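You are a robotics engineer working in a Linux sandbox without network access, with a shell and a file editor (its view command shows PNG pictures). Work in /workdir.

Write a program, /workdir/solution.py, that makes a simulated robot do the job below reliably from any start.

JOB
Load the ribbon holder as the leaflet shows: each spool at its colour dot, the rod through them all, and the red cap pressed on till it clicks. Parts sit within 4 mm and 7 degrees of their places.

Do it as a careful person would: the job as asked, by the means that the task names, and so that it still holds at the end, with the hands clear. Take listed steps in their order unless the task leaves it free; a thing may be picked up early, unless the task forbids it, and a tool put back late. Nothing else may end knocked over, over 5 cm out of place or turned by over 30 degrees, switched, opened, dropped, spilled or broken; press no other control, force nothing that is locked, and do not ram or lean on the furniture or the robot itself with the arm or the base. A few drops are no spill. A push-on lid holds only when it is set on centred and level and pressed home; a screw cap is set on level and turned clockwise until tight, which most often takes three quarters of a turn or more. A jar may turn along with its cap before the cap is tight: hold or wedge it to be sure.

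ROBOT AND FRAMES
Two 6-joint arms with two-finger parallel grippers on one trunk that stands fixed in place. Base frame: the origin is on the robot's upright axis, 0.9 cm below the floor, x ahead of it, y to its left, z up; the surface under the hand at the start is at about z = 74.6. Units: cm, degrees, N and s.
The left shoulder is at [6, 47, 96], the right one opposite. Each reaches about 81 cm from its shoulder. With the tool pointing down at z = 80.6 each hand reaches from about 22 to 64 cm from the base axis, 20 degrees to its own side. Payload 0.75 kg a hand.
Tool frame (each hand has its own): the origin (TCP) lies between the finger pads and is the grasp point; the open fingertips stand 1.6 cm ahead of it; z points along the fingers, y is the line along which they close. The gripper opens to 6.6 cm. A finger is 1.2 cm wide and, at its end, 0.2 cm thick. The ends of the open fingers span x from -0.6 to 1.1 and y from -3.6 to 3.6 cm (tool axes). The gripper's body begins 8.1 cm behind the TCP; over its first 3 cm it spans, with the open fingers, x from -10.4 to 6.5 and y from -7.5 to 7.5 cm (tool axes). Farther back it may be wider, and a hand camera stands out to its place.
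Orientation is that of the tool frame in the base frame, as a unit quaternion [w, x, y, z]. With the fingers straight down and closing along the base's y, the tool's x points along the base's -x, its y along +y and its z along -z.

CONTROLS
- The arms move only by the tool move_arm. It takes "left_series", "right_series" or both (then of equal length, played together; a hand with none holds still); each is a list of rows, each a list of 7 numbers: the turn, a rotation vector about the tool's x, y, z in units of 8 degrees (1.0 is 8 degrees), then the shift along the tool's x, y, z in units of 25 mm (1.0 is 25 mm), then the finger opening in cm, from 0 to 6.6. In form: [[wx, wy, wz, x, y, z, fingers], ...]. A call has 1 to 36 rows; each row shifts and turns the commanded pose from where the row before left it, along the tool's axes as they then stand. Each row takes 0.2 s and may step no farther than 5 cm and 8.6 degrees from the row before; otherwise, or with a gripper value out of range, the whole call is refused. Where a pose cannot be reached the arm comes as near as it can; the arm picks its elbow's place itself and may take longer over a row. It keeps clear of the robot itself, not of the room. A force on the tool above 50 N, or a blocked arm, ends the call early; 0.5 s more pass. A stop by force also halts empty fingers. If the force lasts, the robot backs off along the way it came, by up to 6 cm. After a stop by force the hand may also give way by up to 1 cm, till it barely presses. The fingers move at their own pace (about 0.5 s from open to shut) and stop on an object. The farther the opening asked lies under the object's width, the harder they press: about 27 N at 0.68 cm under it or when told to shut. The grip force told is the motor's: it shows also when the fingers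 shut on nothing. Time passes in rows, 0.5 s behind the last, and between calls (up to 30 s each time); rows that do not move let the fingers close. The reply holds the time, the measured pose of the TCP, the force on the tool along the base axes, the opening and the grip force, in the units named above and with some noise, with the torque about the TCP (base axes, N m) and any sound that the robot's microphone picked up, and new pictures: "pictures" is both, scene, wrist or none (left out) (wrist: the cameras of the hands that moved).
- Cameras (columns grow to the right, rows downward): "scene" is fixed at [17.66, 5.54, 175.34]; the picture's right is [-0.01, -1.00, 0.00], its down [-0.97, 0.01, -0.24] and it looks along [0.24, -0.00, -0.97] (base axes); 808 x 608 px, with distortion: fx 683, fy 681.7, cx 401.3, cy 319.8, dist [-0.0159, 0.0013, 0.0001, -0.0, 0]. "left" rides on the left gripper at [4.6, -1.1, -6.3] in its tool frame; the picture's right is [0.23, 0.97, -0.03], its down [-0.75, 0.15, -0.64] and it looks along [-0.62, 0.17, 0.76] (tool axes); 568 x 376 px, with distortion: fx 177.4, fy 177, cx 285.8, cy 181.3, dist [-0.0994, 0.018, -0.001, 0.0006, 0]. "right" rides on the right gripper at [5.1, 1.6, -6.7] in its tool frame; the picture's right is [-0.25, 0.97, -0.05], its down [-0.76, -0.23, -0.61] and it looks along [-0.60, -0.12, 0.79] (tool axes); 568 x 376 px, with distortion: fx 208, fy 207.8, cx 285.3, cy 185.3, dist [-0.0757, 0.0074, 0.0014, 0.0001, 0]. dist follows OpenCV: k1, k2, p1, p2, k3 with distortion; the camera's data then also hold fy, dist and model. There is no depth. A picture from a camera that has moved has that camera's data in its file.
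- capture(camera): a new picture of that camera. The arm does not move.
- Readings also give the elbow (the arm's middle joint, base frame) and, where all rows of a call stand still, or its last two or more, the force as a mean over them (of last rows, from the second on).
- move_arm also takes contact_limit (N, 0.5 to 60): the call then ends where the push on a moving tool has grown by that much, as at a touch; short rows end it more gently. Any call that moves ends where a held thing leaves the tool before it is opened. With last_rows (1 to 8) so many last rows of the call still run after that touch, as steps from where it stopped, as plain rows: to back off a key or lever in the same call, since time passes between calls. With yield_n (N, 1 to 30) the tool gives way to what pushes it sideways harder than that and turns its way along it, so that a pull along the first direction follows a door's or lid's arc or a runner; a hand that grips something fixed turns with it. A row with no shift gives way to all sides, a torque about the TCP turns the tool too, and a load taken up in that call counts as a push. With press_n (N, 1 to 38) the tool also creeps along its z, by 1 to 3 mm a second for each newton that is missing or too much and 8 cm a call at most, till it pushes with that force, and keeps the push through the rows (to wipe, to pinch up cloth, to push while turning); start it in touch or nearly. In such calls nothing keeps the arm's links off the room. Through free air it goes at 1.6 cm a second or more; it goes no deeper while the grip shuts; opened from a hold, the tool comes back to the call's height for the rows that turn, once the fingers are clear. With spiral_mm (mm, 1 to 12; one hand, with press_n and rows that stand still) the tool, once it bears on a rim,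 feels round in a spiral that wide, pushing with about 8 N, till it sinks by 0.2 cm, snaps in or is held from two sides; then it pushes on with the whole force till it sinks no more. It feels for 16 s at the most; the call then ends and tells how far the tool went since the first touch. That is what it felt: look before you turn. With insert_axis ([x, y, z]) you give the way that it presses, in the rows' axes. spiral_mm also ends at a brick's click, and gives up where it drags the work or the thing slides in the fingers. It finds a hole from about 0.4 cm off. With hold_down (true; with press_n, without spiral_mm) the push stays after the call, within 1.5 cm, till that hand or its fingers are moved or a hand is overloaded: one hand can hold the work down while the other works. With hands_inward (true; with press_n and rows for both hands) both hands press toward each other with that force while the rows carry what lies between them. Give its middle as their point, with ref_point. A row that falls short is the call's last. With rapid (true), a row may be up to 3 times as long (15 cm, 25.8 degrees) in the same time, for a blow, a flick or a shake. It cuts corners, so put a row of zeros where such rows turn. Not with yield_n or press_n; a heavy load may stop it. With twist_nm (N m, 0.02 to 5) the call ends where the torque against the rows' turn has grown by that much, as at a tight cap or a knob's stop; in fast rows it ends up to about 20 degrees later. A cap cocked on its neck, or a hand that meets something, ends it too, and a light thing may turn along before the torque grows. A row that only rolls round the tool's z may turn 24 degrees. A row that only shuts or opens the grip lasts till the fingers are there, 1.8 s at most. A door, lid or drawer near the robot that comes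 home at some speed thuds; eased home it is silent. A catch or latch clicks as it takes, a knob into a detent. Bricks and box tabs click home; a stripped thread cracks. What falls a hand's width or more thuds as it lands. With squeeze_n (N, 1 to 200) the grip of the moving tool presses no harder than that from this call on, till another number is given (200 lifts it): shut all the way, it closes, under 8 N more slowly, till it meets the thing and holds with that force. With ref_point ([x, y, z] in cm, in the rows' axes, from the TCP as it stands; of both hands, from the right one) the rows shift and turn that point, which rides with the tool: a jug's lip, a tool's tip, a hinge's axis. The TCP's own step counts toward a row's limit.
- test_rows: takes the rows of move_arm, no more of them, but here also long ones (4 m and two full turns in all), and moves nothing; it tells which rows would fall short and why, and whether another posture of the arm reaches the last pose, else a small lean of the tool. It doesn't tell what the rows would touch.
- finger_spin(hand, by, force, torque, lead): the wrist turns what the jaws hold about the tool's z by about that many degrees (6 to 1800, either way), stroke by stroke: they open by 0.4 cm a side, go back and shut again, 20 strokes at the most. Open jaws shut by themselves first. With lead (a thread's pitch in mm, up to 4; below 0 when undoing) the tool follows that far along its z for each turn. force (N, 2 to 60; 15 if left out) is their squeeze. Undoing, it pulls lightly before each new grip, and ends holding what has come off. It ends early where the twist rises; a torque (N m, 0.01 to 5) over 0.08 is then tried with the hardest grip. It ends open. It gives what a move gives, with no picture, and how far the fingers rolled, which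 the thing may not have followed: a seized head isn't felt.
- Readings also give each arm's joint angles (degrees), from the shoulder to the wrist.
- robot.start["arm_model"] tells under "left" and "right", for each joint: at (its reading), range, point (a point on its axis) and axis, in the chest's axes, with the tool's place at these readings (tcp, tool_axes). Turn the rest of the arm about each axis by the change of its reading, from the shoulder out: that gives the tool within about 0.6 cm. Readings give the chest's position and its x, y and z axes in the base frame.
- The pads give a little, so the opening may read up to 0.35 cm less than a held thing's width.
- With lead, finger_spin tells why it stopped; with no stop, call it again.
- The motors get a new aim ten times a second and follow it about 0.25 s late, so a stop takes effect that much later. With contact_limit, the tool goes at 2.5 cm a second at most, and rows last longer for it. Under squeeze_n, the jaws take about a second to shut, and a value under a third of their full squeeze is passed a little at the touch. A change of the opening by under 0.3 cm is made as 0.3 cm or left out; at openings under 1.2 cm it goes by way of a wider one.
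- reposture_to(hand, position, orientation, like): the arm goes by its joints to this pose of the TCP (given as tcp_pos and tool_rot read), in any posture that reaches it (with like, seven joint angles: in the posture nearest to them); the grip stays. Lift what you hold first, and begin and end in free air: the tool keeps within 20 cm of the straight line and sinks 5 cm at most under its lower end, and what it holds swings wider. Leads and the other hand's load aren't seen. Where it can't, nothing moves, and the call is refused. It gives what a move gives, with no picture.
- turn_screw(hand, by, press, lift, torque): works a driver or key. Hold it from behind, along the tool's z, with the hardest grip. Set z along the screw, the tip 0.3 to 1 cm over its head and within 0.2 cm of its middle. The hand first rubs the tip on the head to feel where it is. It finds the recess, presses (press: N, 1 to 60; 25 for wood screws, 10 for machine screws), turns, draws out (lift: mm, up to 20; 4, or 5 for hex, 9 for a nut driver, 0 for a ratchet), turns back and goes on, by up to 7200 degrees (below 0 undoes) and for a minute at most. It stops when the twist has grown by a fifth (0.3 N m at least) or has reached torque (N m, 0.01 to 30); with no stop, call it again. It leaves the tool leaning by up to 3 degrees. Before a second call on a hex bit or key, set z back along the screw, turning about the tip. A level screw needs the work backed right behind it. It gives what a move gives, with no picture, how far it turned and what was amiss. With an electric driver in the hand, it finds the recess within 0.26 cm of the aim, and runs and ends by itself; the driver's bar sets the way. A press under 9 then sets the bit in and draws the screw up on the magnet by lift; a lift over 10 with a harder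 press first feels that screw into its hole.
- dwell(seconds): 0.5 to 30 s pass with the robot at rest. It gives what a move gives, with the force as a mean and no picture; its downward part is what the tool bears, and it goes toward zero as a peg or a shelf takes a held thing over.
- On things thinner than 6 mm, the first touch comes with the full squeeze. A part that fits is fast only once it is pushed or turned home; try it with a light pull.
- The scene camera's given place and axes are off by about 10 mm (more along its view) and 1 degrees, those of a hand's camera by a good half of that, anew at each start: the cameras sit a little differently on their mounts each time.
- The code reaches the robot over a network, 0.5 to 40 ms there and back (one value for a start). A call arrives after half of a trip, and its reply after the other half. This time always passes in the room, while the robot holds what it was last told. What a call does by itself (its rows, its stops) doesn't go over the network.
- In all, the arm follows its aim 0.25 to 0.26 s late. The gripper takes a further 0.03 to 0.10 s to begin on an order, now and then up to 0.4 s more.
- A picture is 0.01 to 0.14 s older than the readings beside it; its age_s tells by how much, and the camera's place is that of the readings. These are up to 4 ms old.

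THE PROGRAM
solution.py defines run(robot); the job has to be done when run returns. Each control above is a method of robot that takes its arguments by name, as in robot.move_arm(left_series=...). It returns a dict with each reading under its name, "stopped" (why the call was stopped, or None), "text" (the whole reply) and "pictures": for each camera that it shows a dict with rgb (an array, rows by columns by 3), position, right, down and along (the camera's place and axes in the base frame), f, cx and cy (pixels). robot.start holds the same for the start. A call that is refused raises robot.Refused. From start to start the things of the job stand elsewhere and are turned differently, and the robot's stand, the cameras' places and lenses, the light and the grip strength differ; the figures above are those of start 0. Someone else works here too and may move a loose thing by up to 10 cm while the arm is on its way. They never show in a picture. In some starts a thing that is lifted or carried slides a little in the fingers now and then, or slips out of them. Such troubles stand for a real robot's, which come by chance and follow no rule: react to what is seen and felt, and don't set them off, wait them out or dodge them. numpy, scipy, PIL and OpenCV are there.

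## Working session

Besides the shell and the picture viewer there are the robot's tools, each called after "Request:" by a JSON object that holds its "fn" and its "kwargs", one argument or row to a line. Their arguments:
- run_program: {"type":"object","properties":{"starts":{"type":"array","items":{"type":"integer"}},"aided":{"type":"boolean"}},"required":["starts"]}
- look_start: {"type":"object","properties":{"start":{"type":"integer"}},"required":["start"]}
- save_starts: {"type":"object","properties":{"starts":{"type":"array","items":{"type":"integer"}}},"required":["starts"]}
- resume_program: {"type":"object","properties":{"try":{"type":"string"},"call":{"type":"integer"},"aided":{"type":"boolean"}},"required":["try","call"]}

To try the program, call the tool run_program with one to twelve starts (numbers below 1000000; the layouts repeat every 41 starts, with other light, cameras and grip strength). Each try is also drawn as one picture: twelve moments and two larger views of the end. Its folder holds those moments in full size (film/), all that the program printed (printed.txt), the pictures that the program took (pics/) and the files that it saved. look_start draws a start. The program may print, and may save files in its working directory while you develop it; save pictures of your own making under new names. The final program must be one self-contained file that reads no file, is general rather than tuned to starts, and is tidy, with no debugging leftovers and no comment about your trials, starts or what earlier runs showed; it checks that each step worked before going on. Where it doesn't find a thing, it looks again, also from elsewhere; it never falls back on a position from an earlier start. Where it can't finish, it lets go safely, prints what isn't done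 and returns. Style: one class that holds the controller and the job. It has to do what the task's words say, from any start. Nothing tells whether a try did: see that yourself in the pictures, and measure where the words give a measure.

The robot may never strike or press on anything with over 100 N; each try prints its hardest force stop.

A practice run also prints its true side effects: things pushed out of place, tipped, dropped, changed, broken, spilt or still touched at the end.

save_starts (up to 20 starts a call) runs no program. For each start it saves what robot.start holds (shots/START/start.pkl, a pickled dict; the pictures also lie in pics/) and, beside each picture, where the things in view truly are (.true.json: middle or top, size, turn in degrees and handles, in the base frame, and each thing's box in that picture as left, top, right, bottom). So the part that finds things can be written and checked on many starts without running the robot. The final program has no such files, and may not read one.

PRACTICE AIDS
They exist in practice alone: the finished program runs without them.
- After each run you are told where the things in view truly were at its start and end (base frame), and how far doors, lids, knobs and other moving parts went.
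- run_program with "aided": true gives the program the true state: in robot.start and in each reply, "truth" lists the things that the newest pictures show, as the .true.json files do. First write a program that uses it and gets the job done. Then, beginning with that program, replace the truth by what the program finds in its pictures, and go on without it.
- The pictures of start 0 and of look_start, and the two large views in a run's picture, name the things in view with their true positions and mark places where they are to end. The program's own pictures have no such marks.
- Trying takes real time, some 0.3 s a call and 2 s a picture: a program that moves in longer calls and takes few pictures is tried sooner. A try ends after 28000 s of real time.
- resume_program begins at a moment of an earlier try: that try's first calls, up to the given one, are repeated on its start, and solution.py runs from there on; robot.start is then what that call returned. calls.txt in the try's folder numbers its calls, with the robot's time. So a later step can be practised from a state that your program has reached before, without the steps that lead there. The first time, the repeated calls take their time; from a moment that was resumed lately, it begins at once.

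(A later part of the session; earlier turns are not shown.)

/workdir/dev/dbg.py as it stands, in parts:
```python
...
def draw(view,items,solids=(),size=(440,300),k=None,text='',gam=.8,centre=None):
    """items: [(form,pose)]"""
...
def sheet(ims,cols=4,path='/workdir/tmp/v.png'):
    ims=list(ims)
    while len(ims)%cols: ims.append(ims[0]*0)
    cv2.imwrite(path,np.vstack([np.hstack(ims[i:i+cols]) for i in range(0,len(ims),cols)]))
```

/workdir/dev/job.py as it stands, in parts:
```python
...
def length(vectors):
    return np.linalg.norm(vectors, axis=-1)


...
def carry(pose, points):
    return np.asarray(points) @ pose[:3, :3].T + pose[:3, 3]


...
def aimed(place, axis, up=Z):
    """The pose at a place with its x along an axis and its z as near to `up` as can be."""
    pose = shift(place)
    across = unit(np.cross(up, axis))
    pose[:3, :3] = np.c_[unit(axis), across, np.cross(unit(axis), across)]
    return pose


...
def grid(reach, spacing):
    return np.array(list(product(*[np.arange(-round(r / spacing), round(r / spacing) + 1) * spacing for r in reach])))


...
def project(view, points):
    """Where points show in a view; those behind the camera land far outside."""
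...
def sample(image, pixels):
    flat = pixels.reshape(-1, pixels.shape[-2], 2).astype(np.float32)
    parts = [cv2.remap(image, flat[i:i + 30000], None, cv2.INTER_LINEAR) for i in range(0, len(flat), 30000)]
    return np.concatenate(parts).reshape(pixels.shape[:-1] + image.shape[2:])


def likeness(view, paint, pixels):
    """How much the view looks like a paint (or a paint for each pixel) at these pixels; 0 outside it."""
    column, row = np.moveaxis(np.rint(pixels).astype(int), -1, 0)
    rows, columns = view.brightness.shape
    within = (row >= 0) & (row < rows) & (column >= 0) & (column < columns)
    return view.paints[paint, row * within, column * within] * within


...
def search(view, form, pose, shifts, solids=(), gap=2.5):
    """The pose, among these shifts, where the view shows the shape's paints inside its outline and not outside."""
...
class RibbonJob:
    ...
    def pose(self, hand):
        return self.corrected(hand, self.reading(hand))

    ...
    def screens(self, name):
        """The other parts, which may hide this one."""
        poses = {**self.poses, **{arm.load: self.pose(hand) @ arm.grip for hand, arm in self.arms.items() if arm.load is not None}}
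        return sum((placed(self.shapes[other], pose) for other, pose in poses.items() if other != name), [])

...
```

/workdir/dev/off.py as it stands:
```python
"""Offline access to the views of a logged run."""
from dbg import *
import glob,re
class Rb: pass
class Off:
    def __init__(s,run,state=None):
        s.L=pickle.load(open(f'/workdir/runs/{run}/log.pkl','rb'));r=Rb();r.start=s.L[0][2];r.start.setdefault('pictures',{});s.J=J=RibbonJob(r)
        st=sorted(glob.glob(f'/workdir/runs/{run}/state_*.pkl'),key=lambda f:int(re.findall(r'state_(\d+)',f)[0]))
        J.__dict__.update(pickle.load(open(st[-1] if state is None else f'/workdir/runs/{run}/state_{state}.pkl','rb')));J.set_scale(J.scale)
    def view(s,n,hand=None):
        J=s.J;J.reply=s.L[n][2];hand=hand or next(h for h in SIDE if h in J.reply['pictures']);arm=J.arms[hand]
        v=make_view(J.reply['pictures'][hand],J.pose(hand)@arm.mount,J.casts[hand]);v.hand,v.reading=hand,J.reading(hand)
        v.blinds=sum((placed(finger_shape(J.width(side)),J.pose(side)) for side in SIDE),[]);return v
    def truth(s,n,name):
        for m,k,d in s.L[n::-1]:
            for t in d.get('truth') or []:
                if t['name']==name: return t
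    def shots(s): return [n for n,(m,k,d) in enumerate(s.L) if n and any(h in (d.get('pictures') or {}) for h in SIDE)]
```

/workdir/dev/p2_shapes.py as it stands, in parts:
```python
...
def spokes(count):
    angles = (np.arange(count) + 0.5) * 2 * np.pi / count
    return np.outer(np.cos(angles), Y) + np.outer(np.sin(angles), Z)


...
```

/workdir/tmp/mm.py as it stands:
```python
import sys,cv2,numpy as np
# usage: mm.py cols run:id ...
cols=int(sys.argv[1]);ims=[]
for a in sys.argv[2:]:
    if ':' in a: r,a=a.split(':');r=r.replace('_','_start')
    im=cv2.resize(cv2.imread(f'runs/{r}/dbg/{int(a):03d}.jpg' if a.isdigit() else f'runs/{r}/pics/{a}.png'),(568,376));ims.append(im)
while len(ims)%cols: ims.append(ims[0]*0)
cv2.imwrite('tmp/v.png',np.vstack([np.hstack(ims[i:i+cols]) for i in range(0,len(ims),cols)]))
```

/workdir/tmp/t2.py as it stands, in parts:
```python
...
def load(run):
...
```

```bash
cd /workdir && cat > tmp/seated.py <<'E'
import sys;sys.path.insert(0,'/workdir/dev')
from off import *
R={};ims=[]
for run in sys.argv[1:]:
    run=run.split('/')[-1]
    ns=sorted(int(re.findall(r'state_(\d+)',f)[0]) for f in glob.glob(f'/workdir/runs/{run}/state_*.pkl'))[1:]
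    if not ns: continue
    O=Off(run);J=O.J
    for n in ns:
        if n not in O.shots(): continue
        J.poses=pickle.load(open(f'/workdir/runs/{run}/state_{n}.pkl','rb'))['poses']
        v=O.view(n);H=O.truth(n,'ribbon holder');hs={}
        for c in COLOURS:
            t=O.truth(n,COLOURS[c]+' ribbon spool');hs[c]=h=t['centre'][2]-H['foot_top_z'][0]
            if h>3: J.poses[c]=J.seat(c)
        for c,h in hs.items():
            s=search(v,J.shapes[c],J.seat(c),grid((.2,.3,0),.1),J.screens(c))[1]
            seat=aimed(J.seat(c)[:3,3],J.seat(c)[:3,0],v.pose[:3,3]-J.seat(c)[:3,3])
            band=(SPOOL_RADIUS*spokes(120)[18:42]+grid((.6,0,0),.1)[:,None])*J.scale
            px=project(v,carry(seat,band));L=np.array([likeness(v,p,px) for p in range(len(HUES))])
            li=np.log(sample(v.light,px)+.02)
            tex=np.median(length(np.diff(li,axis=1)))
            R.setdefault((COLOURS[c],'out' if h<3 else 'in' if h<4.3 else 'perch'),[]).append((s,(L.argmax(0)==c).mean(),tex*10,(L[c]-L[WOOD]).mean(),(L.argmax(0)==WOOD).mean()))
    ims.append(draw(v,[(J.shapes[HOLDER],J.poses[HOLDER])],text=run))
for k in sorted(R): a=np.array(R[k]);print(k,len(a),'min',a.min(0),'max',a.max(0))
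sheet(ims,3)
E
rm -f tmp/v.png; OMP_NUM_THREADS=1 python3 tmp/seated.py runs/007_start{13,14,19,27,7} runs/008_start{7,14,19,27}
```

```text
('black', 'in') 36 min [ 0.35  0.15  5.21 -0.07  0.  ] max [0.58 0.23 7.04 0.01 0.  ]
('black', 'out') 41 min [ 0.03  0.    0.46 -0.67  0.02] max [0.2  0.23 2.79 0.07 1.  ]
('blue', 'in') 44 min [ 0.05  0.06  1.55 -0.13  0.  ] max [0.57 0.23 4.85 0.18 0.2 ]
('blue', 'out') 33 min [ 0.    0.    0.69 -0.77  0.99] max [ 0.04  0.    1.09 -0.66  1.  ]
('green', 'in') 34 min [0.27 0.41 3.69 0.17 0.  ] max [0.5  0.57 4.78 0.31 0.  ]
('green', 'out') 37 min [-0.02  0.    0.58 -0.73  0.86] max [ 0.05  0.    1.5  -0.46  1.  ]
('green', 'perch') 6 min [ 0.03  0.31  0.91 -0.11  0.  ] max [0.12 0.83 2.95 0.41 0.37]
('red', 'in') 45 min [ 0.14  0.38  3.9  -0.01  0.1 ] max [0.53 0.6  4.92 0.19 0.43]
('red', 'out') 31 min [ 0.01  0.    0.43 -0.63  0.95] max [ 0.08  0.    1.01 -0.34  1.  ]
('red', 'perch') 1 min [0.38 0.81 1.36 0.44 0.1 ] max [0.38 0.81 1.36 0.44 0.1 ]
('yellow', 'in') 45 min [ 0.24  0.06  2.87 -0.41  0.7 ] max [ 0.66  0.15  3.61 -0.28  0.87]
('yellow', 'out') 31 min [ 0.01  0.    0.57 -0.7   0.48] max [ 0.06  0.    1.68 -0.32  1.  ]
('yellow', 'perch') 1 min [ 0.14  0.23  2.28 -0.25  0.69] max [ 0.14  0.23  2.28 -0.25  0.69]
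```

View /workdir/tmp/v.png

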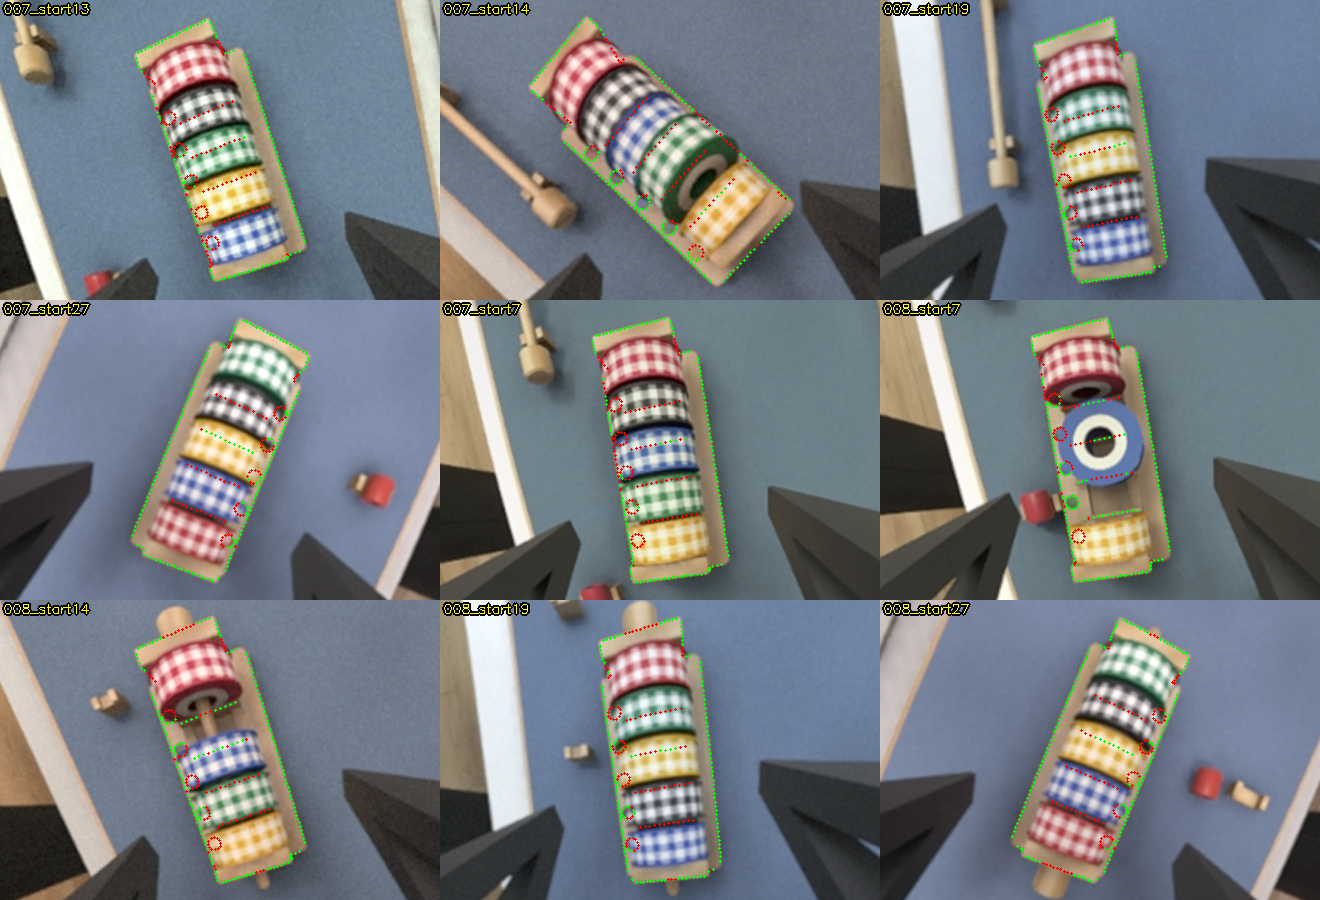

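```bash
cd /workdir && grep -h "fit .* cap\|fit .* rod [0-9][0-9] " runs/008_start27/log.txt | sed 's/^ *//' | cut -c1-170 | head -32; echo; grep -h "fit .* cap\|fit .* rod [0-9][0-9] " runs/008_start19/log.txt | sed 's/^ *//' | cut -c1-170 | head -24
```

```text
fit 41 c39 cap 52 0.81 at [33.92 -0.02 77.8 ] ax -92.3/0.2 d [-0.   -0.19 -2.32 -0.18  0.31  0.06] err [ 0.62 -0.32  0.2 ] true yaw -5.0 tilt 90
fit 83 c217 rod 97 0.82 at [37.39 32.93 78.07] ax -95.9/1.0 d [ 0.    0.14 -0.12  0.05 -0.11  0.33] err [ 0.5  -0.2   0.11] true yaw -5.0 tilt 90
fit 84 c221 rod 99 0.85 at [37.37 32.88 78.  ] ax -95.8/1.6 d [-0.   -0.6   0.04  0.05 -0.02 -0.07] err [ 0.48 -0.25  0.12] true yaw -5.0 tilt 90
fit 89 c256 rod 46 0.96 at [46.56  9.6  79.8 ] ax -94.5/0.3 d [-0.    0.06  0.05 -0.01 -0.   -0.  ] err [ 0.55 -0.36  0.04] true yaw -4.0 tilt 90
fit 90 c259 cap 24 0.38 at [33.89 -0.   77.76] ax -94.2/0.3 d [-0.   -0.1  -1.88 -0.02 -0.03 -0.04] err [ 0.59 -0.3   0.16] true yaw -5.0 tilt 90
fit 91 c259 cap 13 0.20 at [33.93  0.18 77.91] ax -92.1/87.1 d [-0.   -0.1  -2.85  0.17  0.36 -0.55] err [ 0.63 -0.12  0.31] true yaw -5.0 tilt 90
fit 92 c263 cap 24 0.38 at [33.9  -0.01 77.79] ax -94.2/0.3 d [-0.   -0.07 -1.9  -0.01 -0.03 -0.02] err [ 0.6  -0.31  0.19] true yaw -5.0 tilt 90
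fit 93 c263 cap 24 0.38 at [33.89  0.02 77.7 ] ax -93.0/0.0 d [-0.   -0.05 -3.04  0.11  0.14 -0.05] err [ 0.59 -0.28  0.1 ] true yaw -5.0 tilt 90
fit 94 c266 cap 50 0.78 at [33.93  0.18 78.09] ax -92.6/0.1 d [-0.    0.08 -0.3  -0.2   0.    0.29] err [ 0.63 -0.12  0.49] true yaw -5.0 tilt 90
fit 95 c275 cap 35 0.55 at [33.67  0.66 78.21] ax -93.2/-0.1 d [-0.    0.05 -3.17 -0.38  0.14  0.46] err [0.37 0.36 0.61] true yaw -5.0 tilt 90
fit 96 c275 cap 50 0.77 at [33.43  0.12 77.91] ax -94.8/-0.3 d [ 0.    0.31 -4.81 -0.14 -0.2   0.17] err [ 0.13 -0.18  0.31] true yaw -5.0 tilt 90
fit 97 c275 cap 46 0.73 at [33.58 -0.17 77.75] ax -94.7/0.0 d [-0.   -0.03 -4.69  0.04 -0.05  0.01] err [ 0.28 -0.47  0.15] true yaw -5.0 tilt 90
fit 98 c275 cap 34 0.54 at [34.18 -0.41 77.92] ax -91.0/-0.0 d [-0.    0.02 -1.03  0.18  0.05  0.18] err [ 0.88 -0.71  0.32] true yaw -5.0 tilt 90
fit 99 c278 cap 51 0.80 at [33.57  0.03 77.91] ax -96.6/-0.1 d [-0.   -0.21 -1.85 -0.2   0.    0.16] err [ 0.27 -0.27  0.31] true yaw -5.0 tilt 90
fit 100 c281 cap 53 0.83 at [33.55  0.02 77.91] ax -97.6/0.3 d [-0.   -0.54 -0.96  0.01 -0.02  0.  ] err [ 0.25 -0.28  0.31] true yaw -5.0 tilt 90
fit 101 c291 cap 51 0.80 at [37.74  0.2  77.44] ax -88.1/-0.4 d [-0.    0.15  1.62  0.06  0.32 -0.36] err [ 0.64 -0.5   0.44] true yaw 2.0 tilt 90
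fit 102 c294 cap 47 0.73 at [37.78  0.26 77.31] ax -88.6/-0.4 d [-0.   -0.05 -0.5  -0.05  0.04 -0.13] err [ 0.68 -0.44  0.31] true yaw 2.0 tilt 90
fit 105 c304 cap 68 0.74 at [ 44.97 -10.84  79.51] ax -93.5/0.8 d [ 0.   -0.35  0.89 -0.12 -0.08 -0.43] err [ 0.37 -0.44 -0.09] true yaw -7.0 tilt 89
fit 106 c311 rod 17 0.68 at [46.48  9.61 79.91] ax -94.2/0.1 d [ 0.   -0.03  0.2  -0.02 -0.04  0.11] err [ 0.51 -0.34  0.13] true yaw -4.0 tilt 90
fit 108 c320 rod 45 0.94 at [46.53  9.59 79.85] ax -94.5/0.1 d [-0.    0.07  0.05 -0.   -0.    0.01] err [ 0.53 -0.36  0.07] true yaw -4.0 tilt 90
fit 109 c322 cap 64 1.00 at [37.69  0.26 77.04] ax -88.4/-0.3 d [ 0.    0.07 -1.01 -0.02  0.03  0.18] err [ 0.49 -0.34  0.04] true yaw 2.0 tilt 90
fit 110 c331 cap 64 1.00 at [37.4   0.73 77.4 ] ax -88.3/-0.1 d [-0.    0.06  1.66  0.14  0.01 -0.35] err [0.2  0.13 0.4 ] true yaw 2.0 tilt 90
fit 111 c331 cap 55 0.86 at [37.05  0.61 77.64] ax -91.0/-0.0 d [-0.    0.03 -1.02 -0.05 -0.04 -0.11] err [-0.15  0.01  0.64] true yaw 2.0 tilt 90
fit 112 c331 cap 62 0.98 at [37.6   0.17 77.1 ] ax -89.8/0.2 d [-0.   -0.21  0.17 -0.11  0.51 -0.64] err [ 0.4  -0.43  0.1 ] true yaw 2.0 tilt 90
fit 113 c331 cap 57 0.89 at [37.76 -0.34 77.54] ax -89.2/0.1 d [ 0.   -0.08  0.8   0.    0.07 -0.2 ] err [ 0.56 -0.94  0.54] true yaw 2.0 tilt 90
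fit 114 c333 cap 53 0.83 at [37.87  0.19 77.36] ax -88.8/-0.1 d [ 0.    0.21  0.41 -0.53  0.12 -0.18] err [ 0.67 -0.41  0.36] true yaw 2.0 tilt 90
fit 115 c338 cap 47 0.73 at [37.88  0.23 77.26] ax -88.7/-0.1 d [-0.    0.02  0.09 -0.04  0.01 -0.1 ] err [ 0.68 -0.37  0.26] true yaw 2.0 tilt 90
fit 118 c348 cap 68 0.74 at [ 44.78 -10.91  79.45] ax -93.9/0.5 d [-0.   -0.09  0.76 -0.12 -0.09 -0.4 ] err [ 0.38 -0.41 -0.05] true yaw -6.0 tilt 89
fit 119 c355 rod 18 0.75 at [46.45  9.61 79.84] ax -94.0/-0.1 d [ 0.   -0.02  0.39  0.02 -0.06  0.02] err [ 0.5  -0.35  0.03] true yaw -4.0 tilt 90
fit 121 c364 rod 46 0.98 at [46.55  9.57 79.92] ax -94.3/0.0 d [-0.    0.04 -0.    0.01  0.    0.03] err [ 0.56 -0.39  0.12] true yaw -4.0 tilt 90
fit 122 c366 cap 64 1.00 at [37.65  0.2  77.07] ax -88.1/0.1 d [ 0.    0.06 -0.52  0.05 -0.07  0.21] err [ 0.55 -0.4   0.07] true yaw 2.0 tilt 90
fit 123 c375 cap 64 1.00 at [37.36  0.63 77.36] ax -88.2/-0.1 d [-0.    0.1   1.76  0.17  0.01 -0.38] err [0.26 0.03 0.36] true yaw 2.0 tilt 90

fit 43 c40 cap 55 0.86 at [ 35.25 -17.74  77.38] ax 87.2/0.1 d [-0.   -0.14 -2.83  0.14  0.13  0.19] err [0.15 0.66 0.38] true yaw 174.0 tilt 90
fit 109 c341 rod 39 0.95 at [43.38  6.54 79.64] ax -91.7/-0.1 d [ 0.    0.28 -0.01 -0.12 -0.    0.05] err [-0.05  0.42  0.33] true yaw -2.0 tilt 90
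fit 110 c343 cap 43 0.67 at [ 35.16 -18.01  77.16] ax 85.3/0.3 d [-0.   -0.19 -1.92 -0.27  0.07 -0.23] err [-0.04  0.49  0.16] true yaw 174.0 tilt 90
fit 111 c353 cap 51 0.80 at [ 35.19 -18.15  77.63] ax -91.8/-0.1 d [ 0.    0.11 -1.83 -0.15  0.03  0.43] err [-0.01  0.35  0.63] true yaw 174.0 tilt 90
fit 112 c353 cap 53 0.82 at [ 35.05 -17.8   77.58] ax -92.9/-0.3 d [ 0.    0.27 -2.9  -0.4  -0.42  0.39] err [-0.15  0.7   0.58] true yaw 174.0 tilt 90
fit 113 c353 cap 52 0.81 at [ 34.94 -18.17  77.37] ax -95.7/0.1 d [-0.   -0.09 -5.67  0.06 -0.23  0.17] err [-0.26  0.33  0.37] true yaw 174.0 tilt 90
fit 114 c353 cap 39 0.62 at [ 35.12 -18.13  77.12] ax -90.5/-0.1 d [-0.    0.07 -0.46 -0.07 -0.04 -0.08] err [-0.08  0.37  0.12] true yaw 174.0 tilt 90
fit 115 c355 cap 49 0.79 at [ 35.19 -18.15  77.3 ] ax -95.5/-0.0 d [-0.   -0.07 -5.    0.02  0.07  0.18] err [-0.01  0.35  0.3 ] true yaw 174.0 tilt 90
fit 116 c359 cap 41 0.65 at [ 35.21 -18.14  77.21] ax -95.2/0.2 d [-0.   -0.19  0.24 -0.02  0.01 -0.09] err [0.01 0.36 0.21] true yaw 174.0 tilt 90
fit 117 c368 cap 59 0.94 at [ 36.26 -14.82  76.73] ax -90.1/-0.2 d [ 0.    0.23 -0.42  0.1   1.58  0.06] err [-0.04  0.18  0.33] true yaw 180.0 tilt 90
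fit 118 c372 cap 54 0.84 at [ 36.29 -14.85  76.83] ax -90.4/-0.1 d [-0.   -0.17 -0.35  0.04  0.03  0.09] err [-0.01  0.15  0.43] true yaw 180.0 tilt 90
fit 121 c382 cap 84 0.90 at [ 42.58 -13.83  79.49] ax -90.6/-0.1 d [ 0.    0.13  1.31  0.01 -0.15 -0.21] err [-0.12  0.27  0.19] true yaw 178.0 tilt 90
fit 122 c385 rod 17 0.71 at [43.3   6.27 79.61] ax -92.1/-0.1 d [ 0.    0.04  0.11 -0.08 -0.1   0.02] err [-0.18  0.16  0.29] true yaw -2.0 tilt 90
fit 124 c393 rod 38 0.95 at [43.37  6.53 79.64] ax -91.7/-0.2 d [ 0.    0.27 -0.02 -0.11 -0.01  0.02] err [-0.06  0.42  0.31] true yaw -2.0 tilt 90
fit 125 c395 cap 64 1.00 at [ 36.39 -14.45  76.61] ax -89.4/-0.9 d [ 0.    0.28 -0.42 -0.25  0.11 -0.02] err [-0.01  0.35  0.21] true yaw 179.0 tilt 90
fit 126 c407 cap 53 0.83 at [ 36.67 -14.88  77.42] ax -89.6/-0.2 d [-0.    0.19  0.39 -0.18 -0.13  0.22] err [ 0.27 -0.08  1.02] true yaw 179.0 tilt 90
fit 127 c407 cap 56 0.88 at [ 36.34 -14.18  76.98] ax -89.0/-0.2 d [-0.    0.16  1.03  0.13  0.14 -0.22] err [-0.06  0.62  0.58] true yaw 179.0 tilt 90
fit 128 c407 cap 62 0.98 at [ 36.25 -14.58  76.78] ax -89.8/0.2 d [-0.   -0.17  0.2  -0.08  0.35 -0.42] err [-0.15  0.22  0.38] true yaw 179.0 tilt 90
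fit 129 c407 cap 59 0.92 at [ 36.38 -14.99  77.06] ax -89.9/0.1 d [ 0.   -0.05  0.11  0.04 -0.01 -0.14] err [-0.02 -0.19  0.66] true yaw 179.0 tilt 90
fit 130 c409 cap 58 0.92 at [ 36.42 -14.67  76.81] ax -90.0/-0.2 d [ 0.    0.2  -0.16 -0.32  0.04 -0.25] err [0.02 0.13 0.41] true yaw 179.0 tilt 90
fit 131 c413 cap 51 0.80 at [ 36.42 -14.63  76.79] ax -90.3/-0.3 d [ 0.    0.11 -0.23 -0.04  0.   -0.02] err [0.02 0.17 0.39] true yaw 179.0 tilt 90
fit 134 c423 cap 69 0.79 at [ 42.59 -13.91  79.33] ax -91.4/-0.5 d [-0.    0.47  0.16  0.03 -0.1  -0.21] err [-0.11  0.19  0.13] true yaw 178.0 tilt 90
fit 135 c426 rod 15 0.62 at [43.29  6.28 79.71] ax -93.8/-0.2 d [-0.   -0.01 -1.61 -0.14 -0.12  0.14] err [-0.41  0.18  0.39] true yaw -2.0 tilt 90
```

```bash
cd /workdir && rm -f tmp/v.png; python3 tmp/mm.py 3 008_27:90 95 98 100 105 106 109 115 008_19:135
```

```text
(no output)
```

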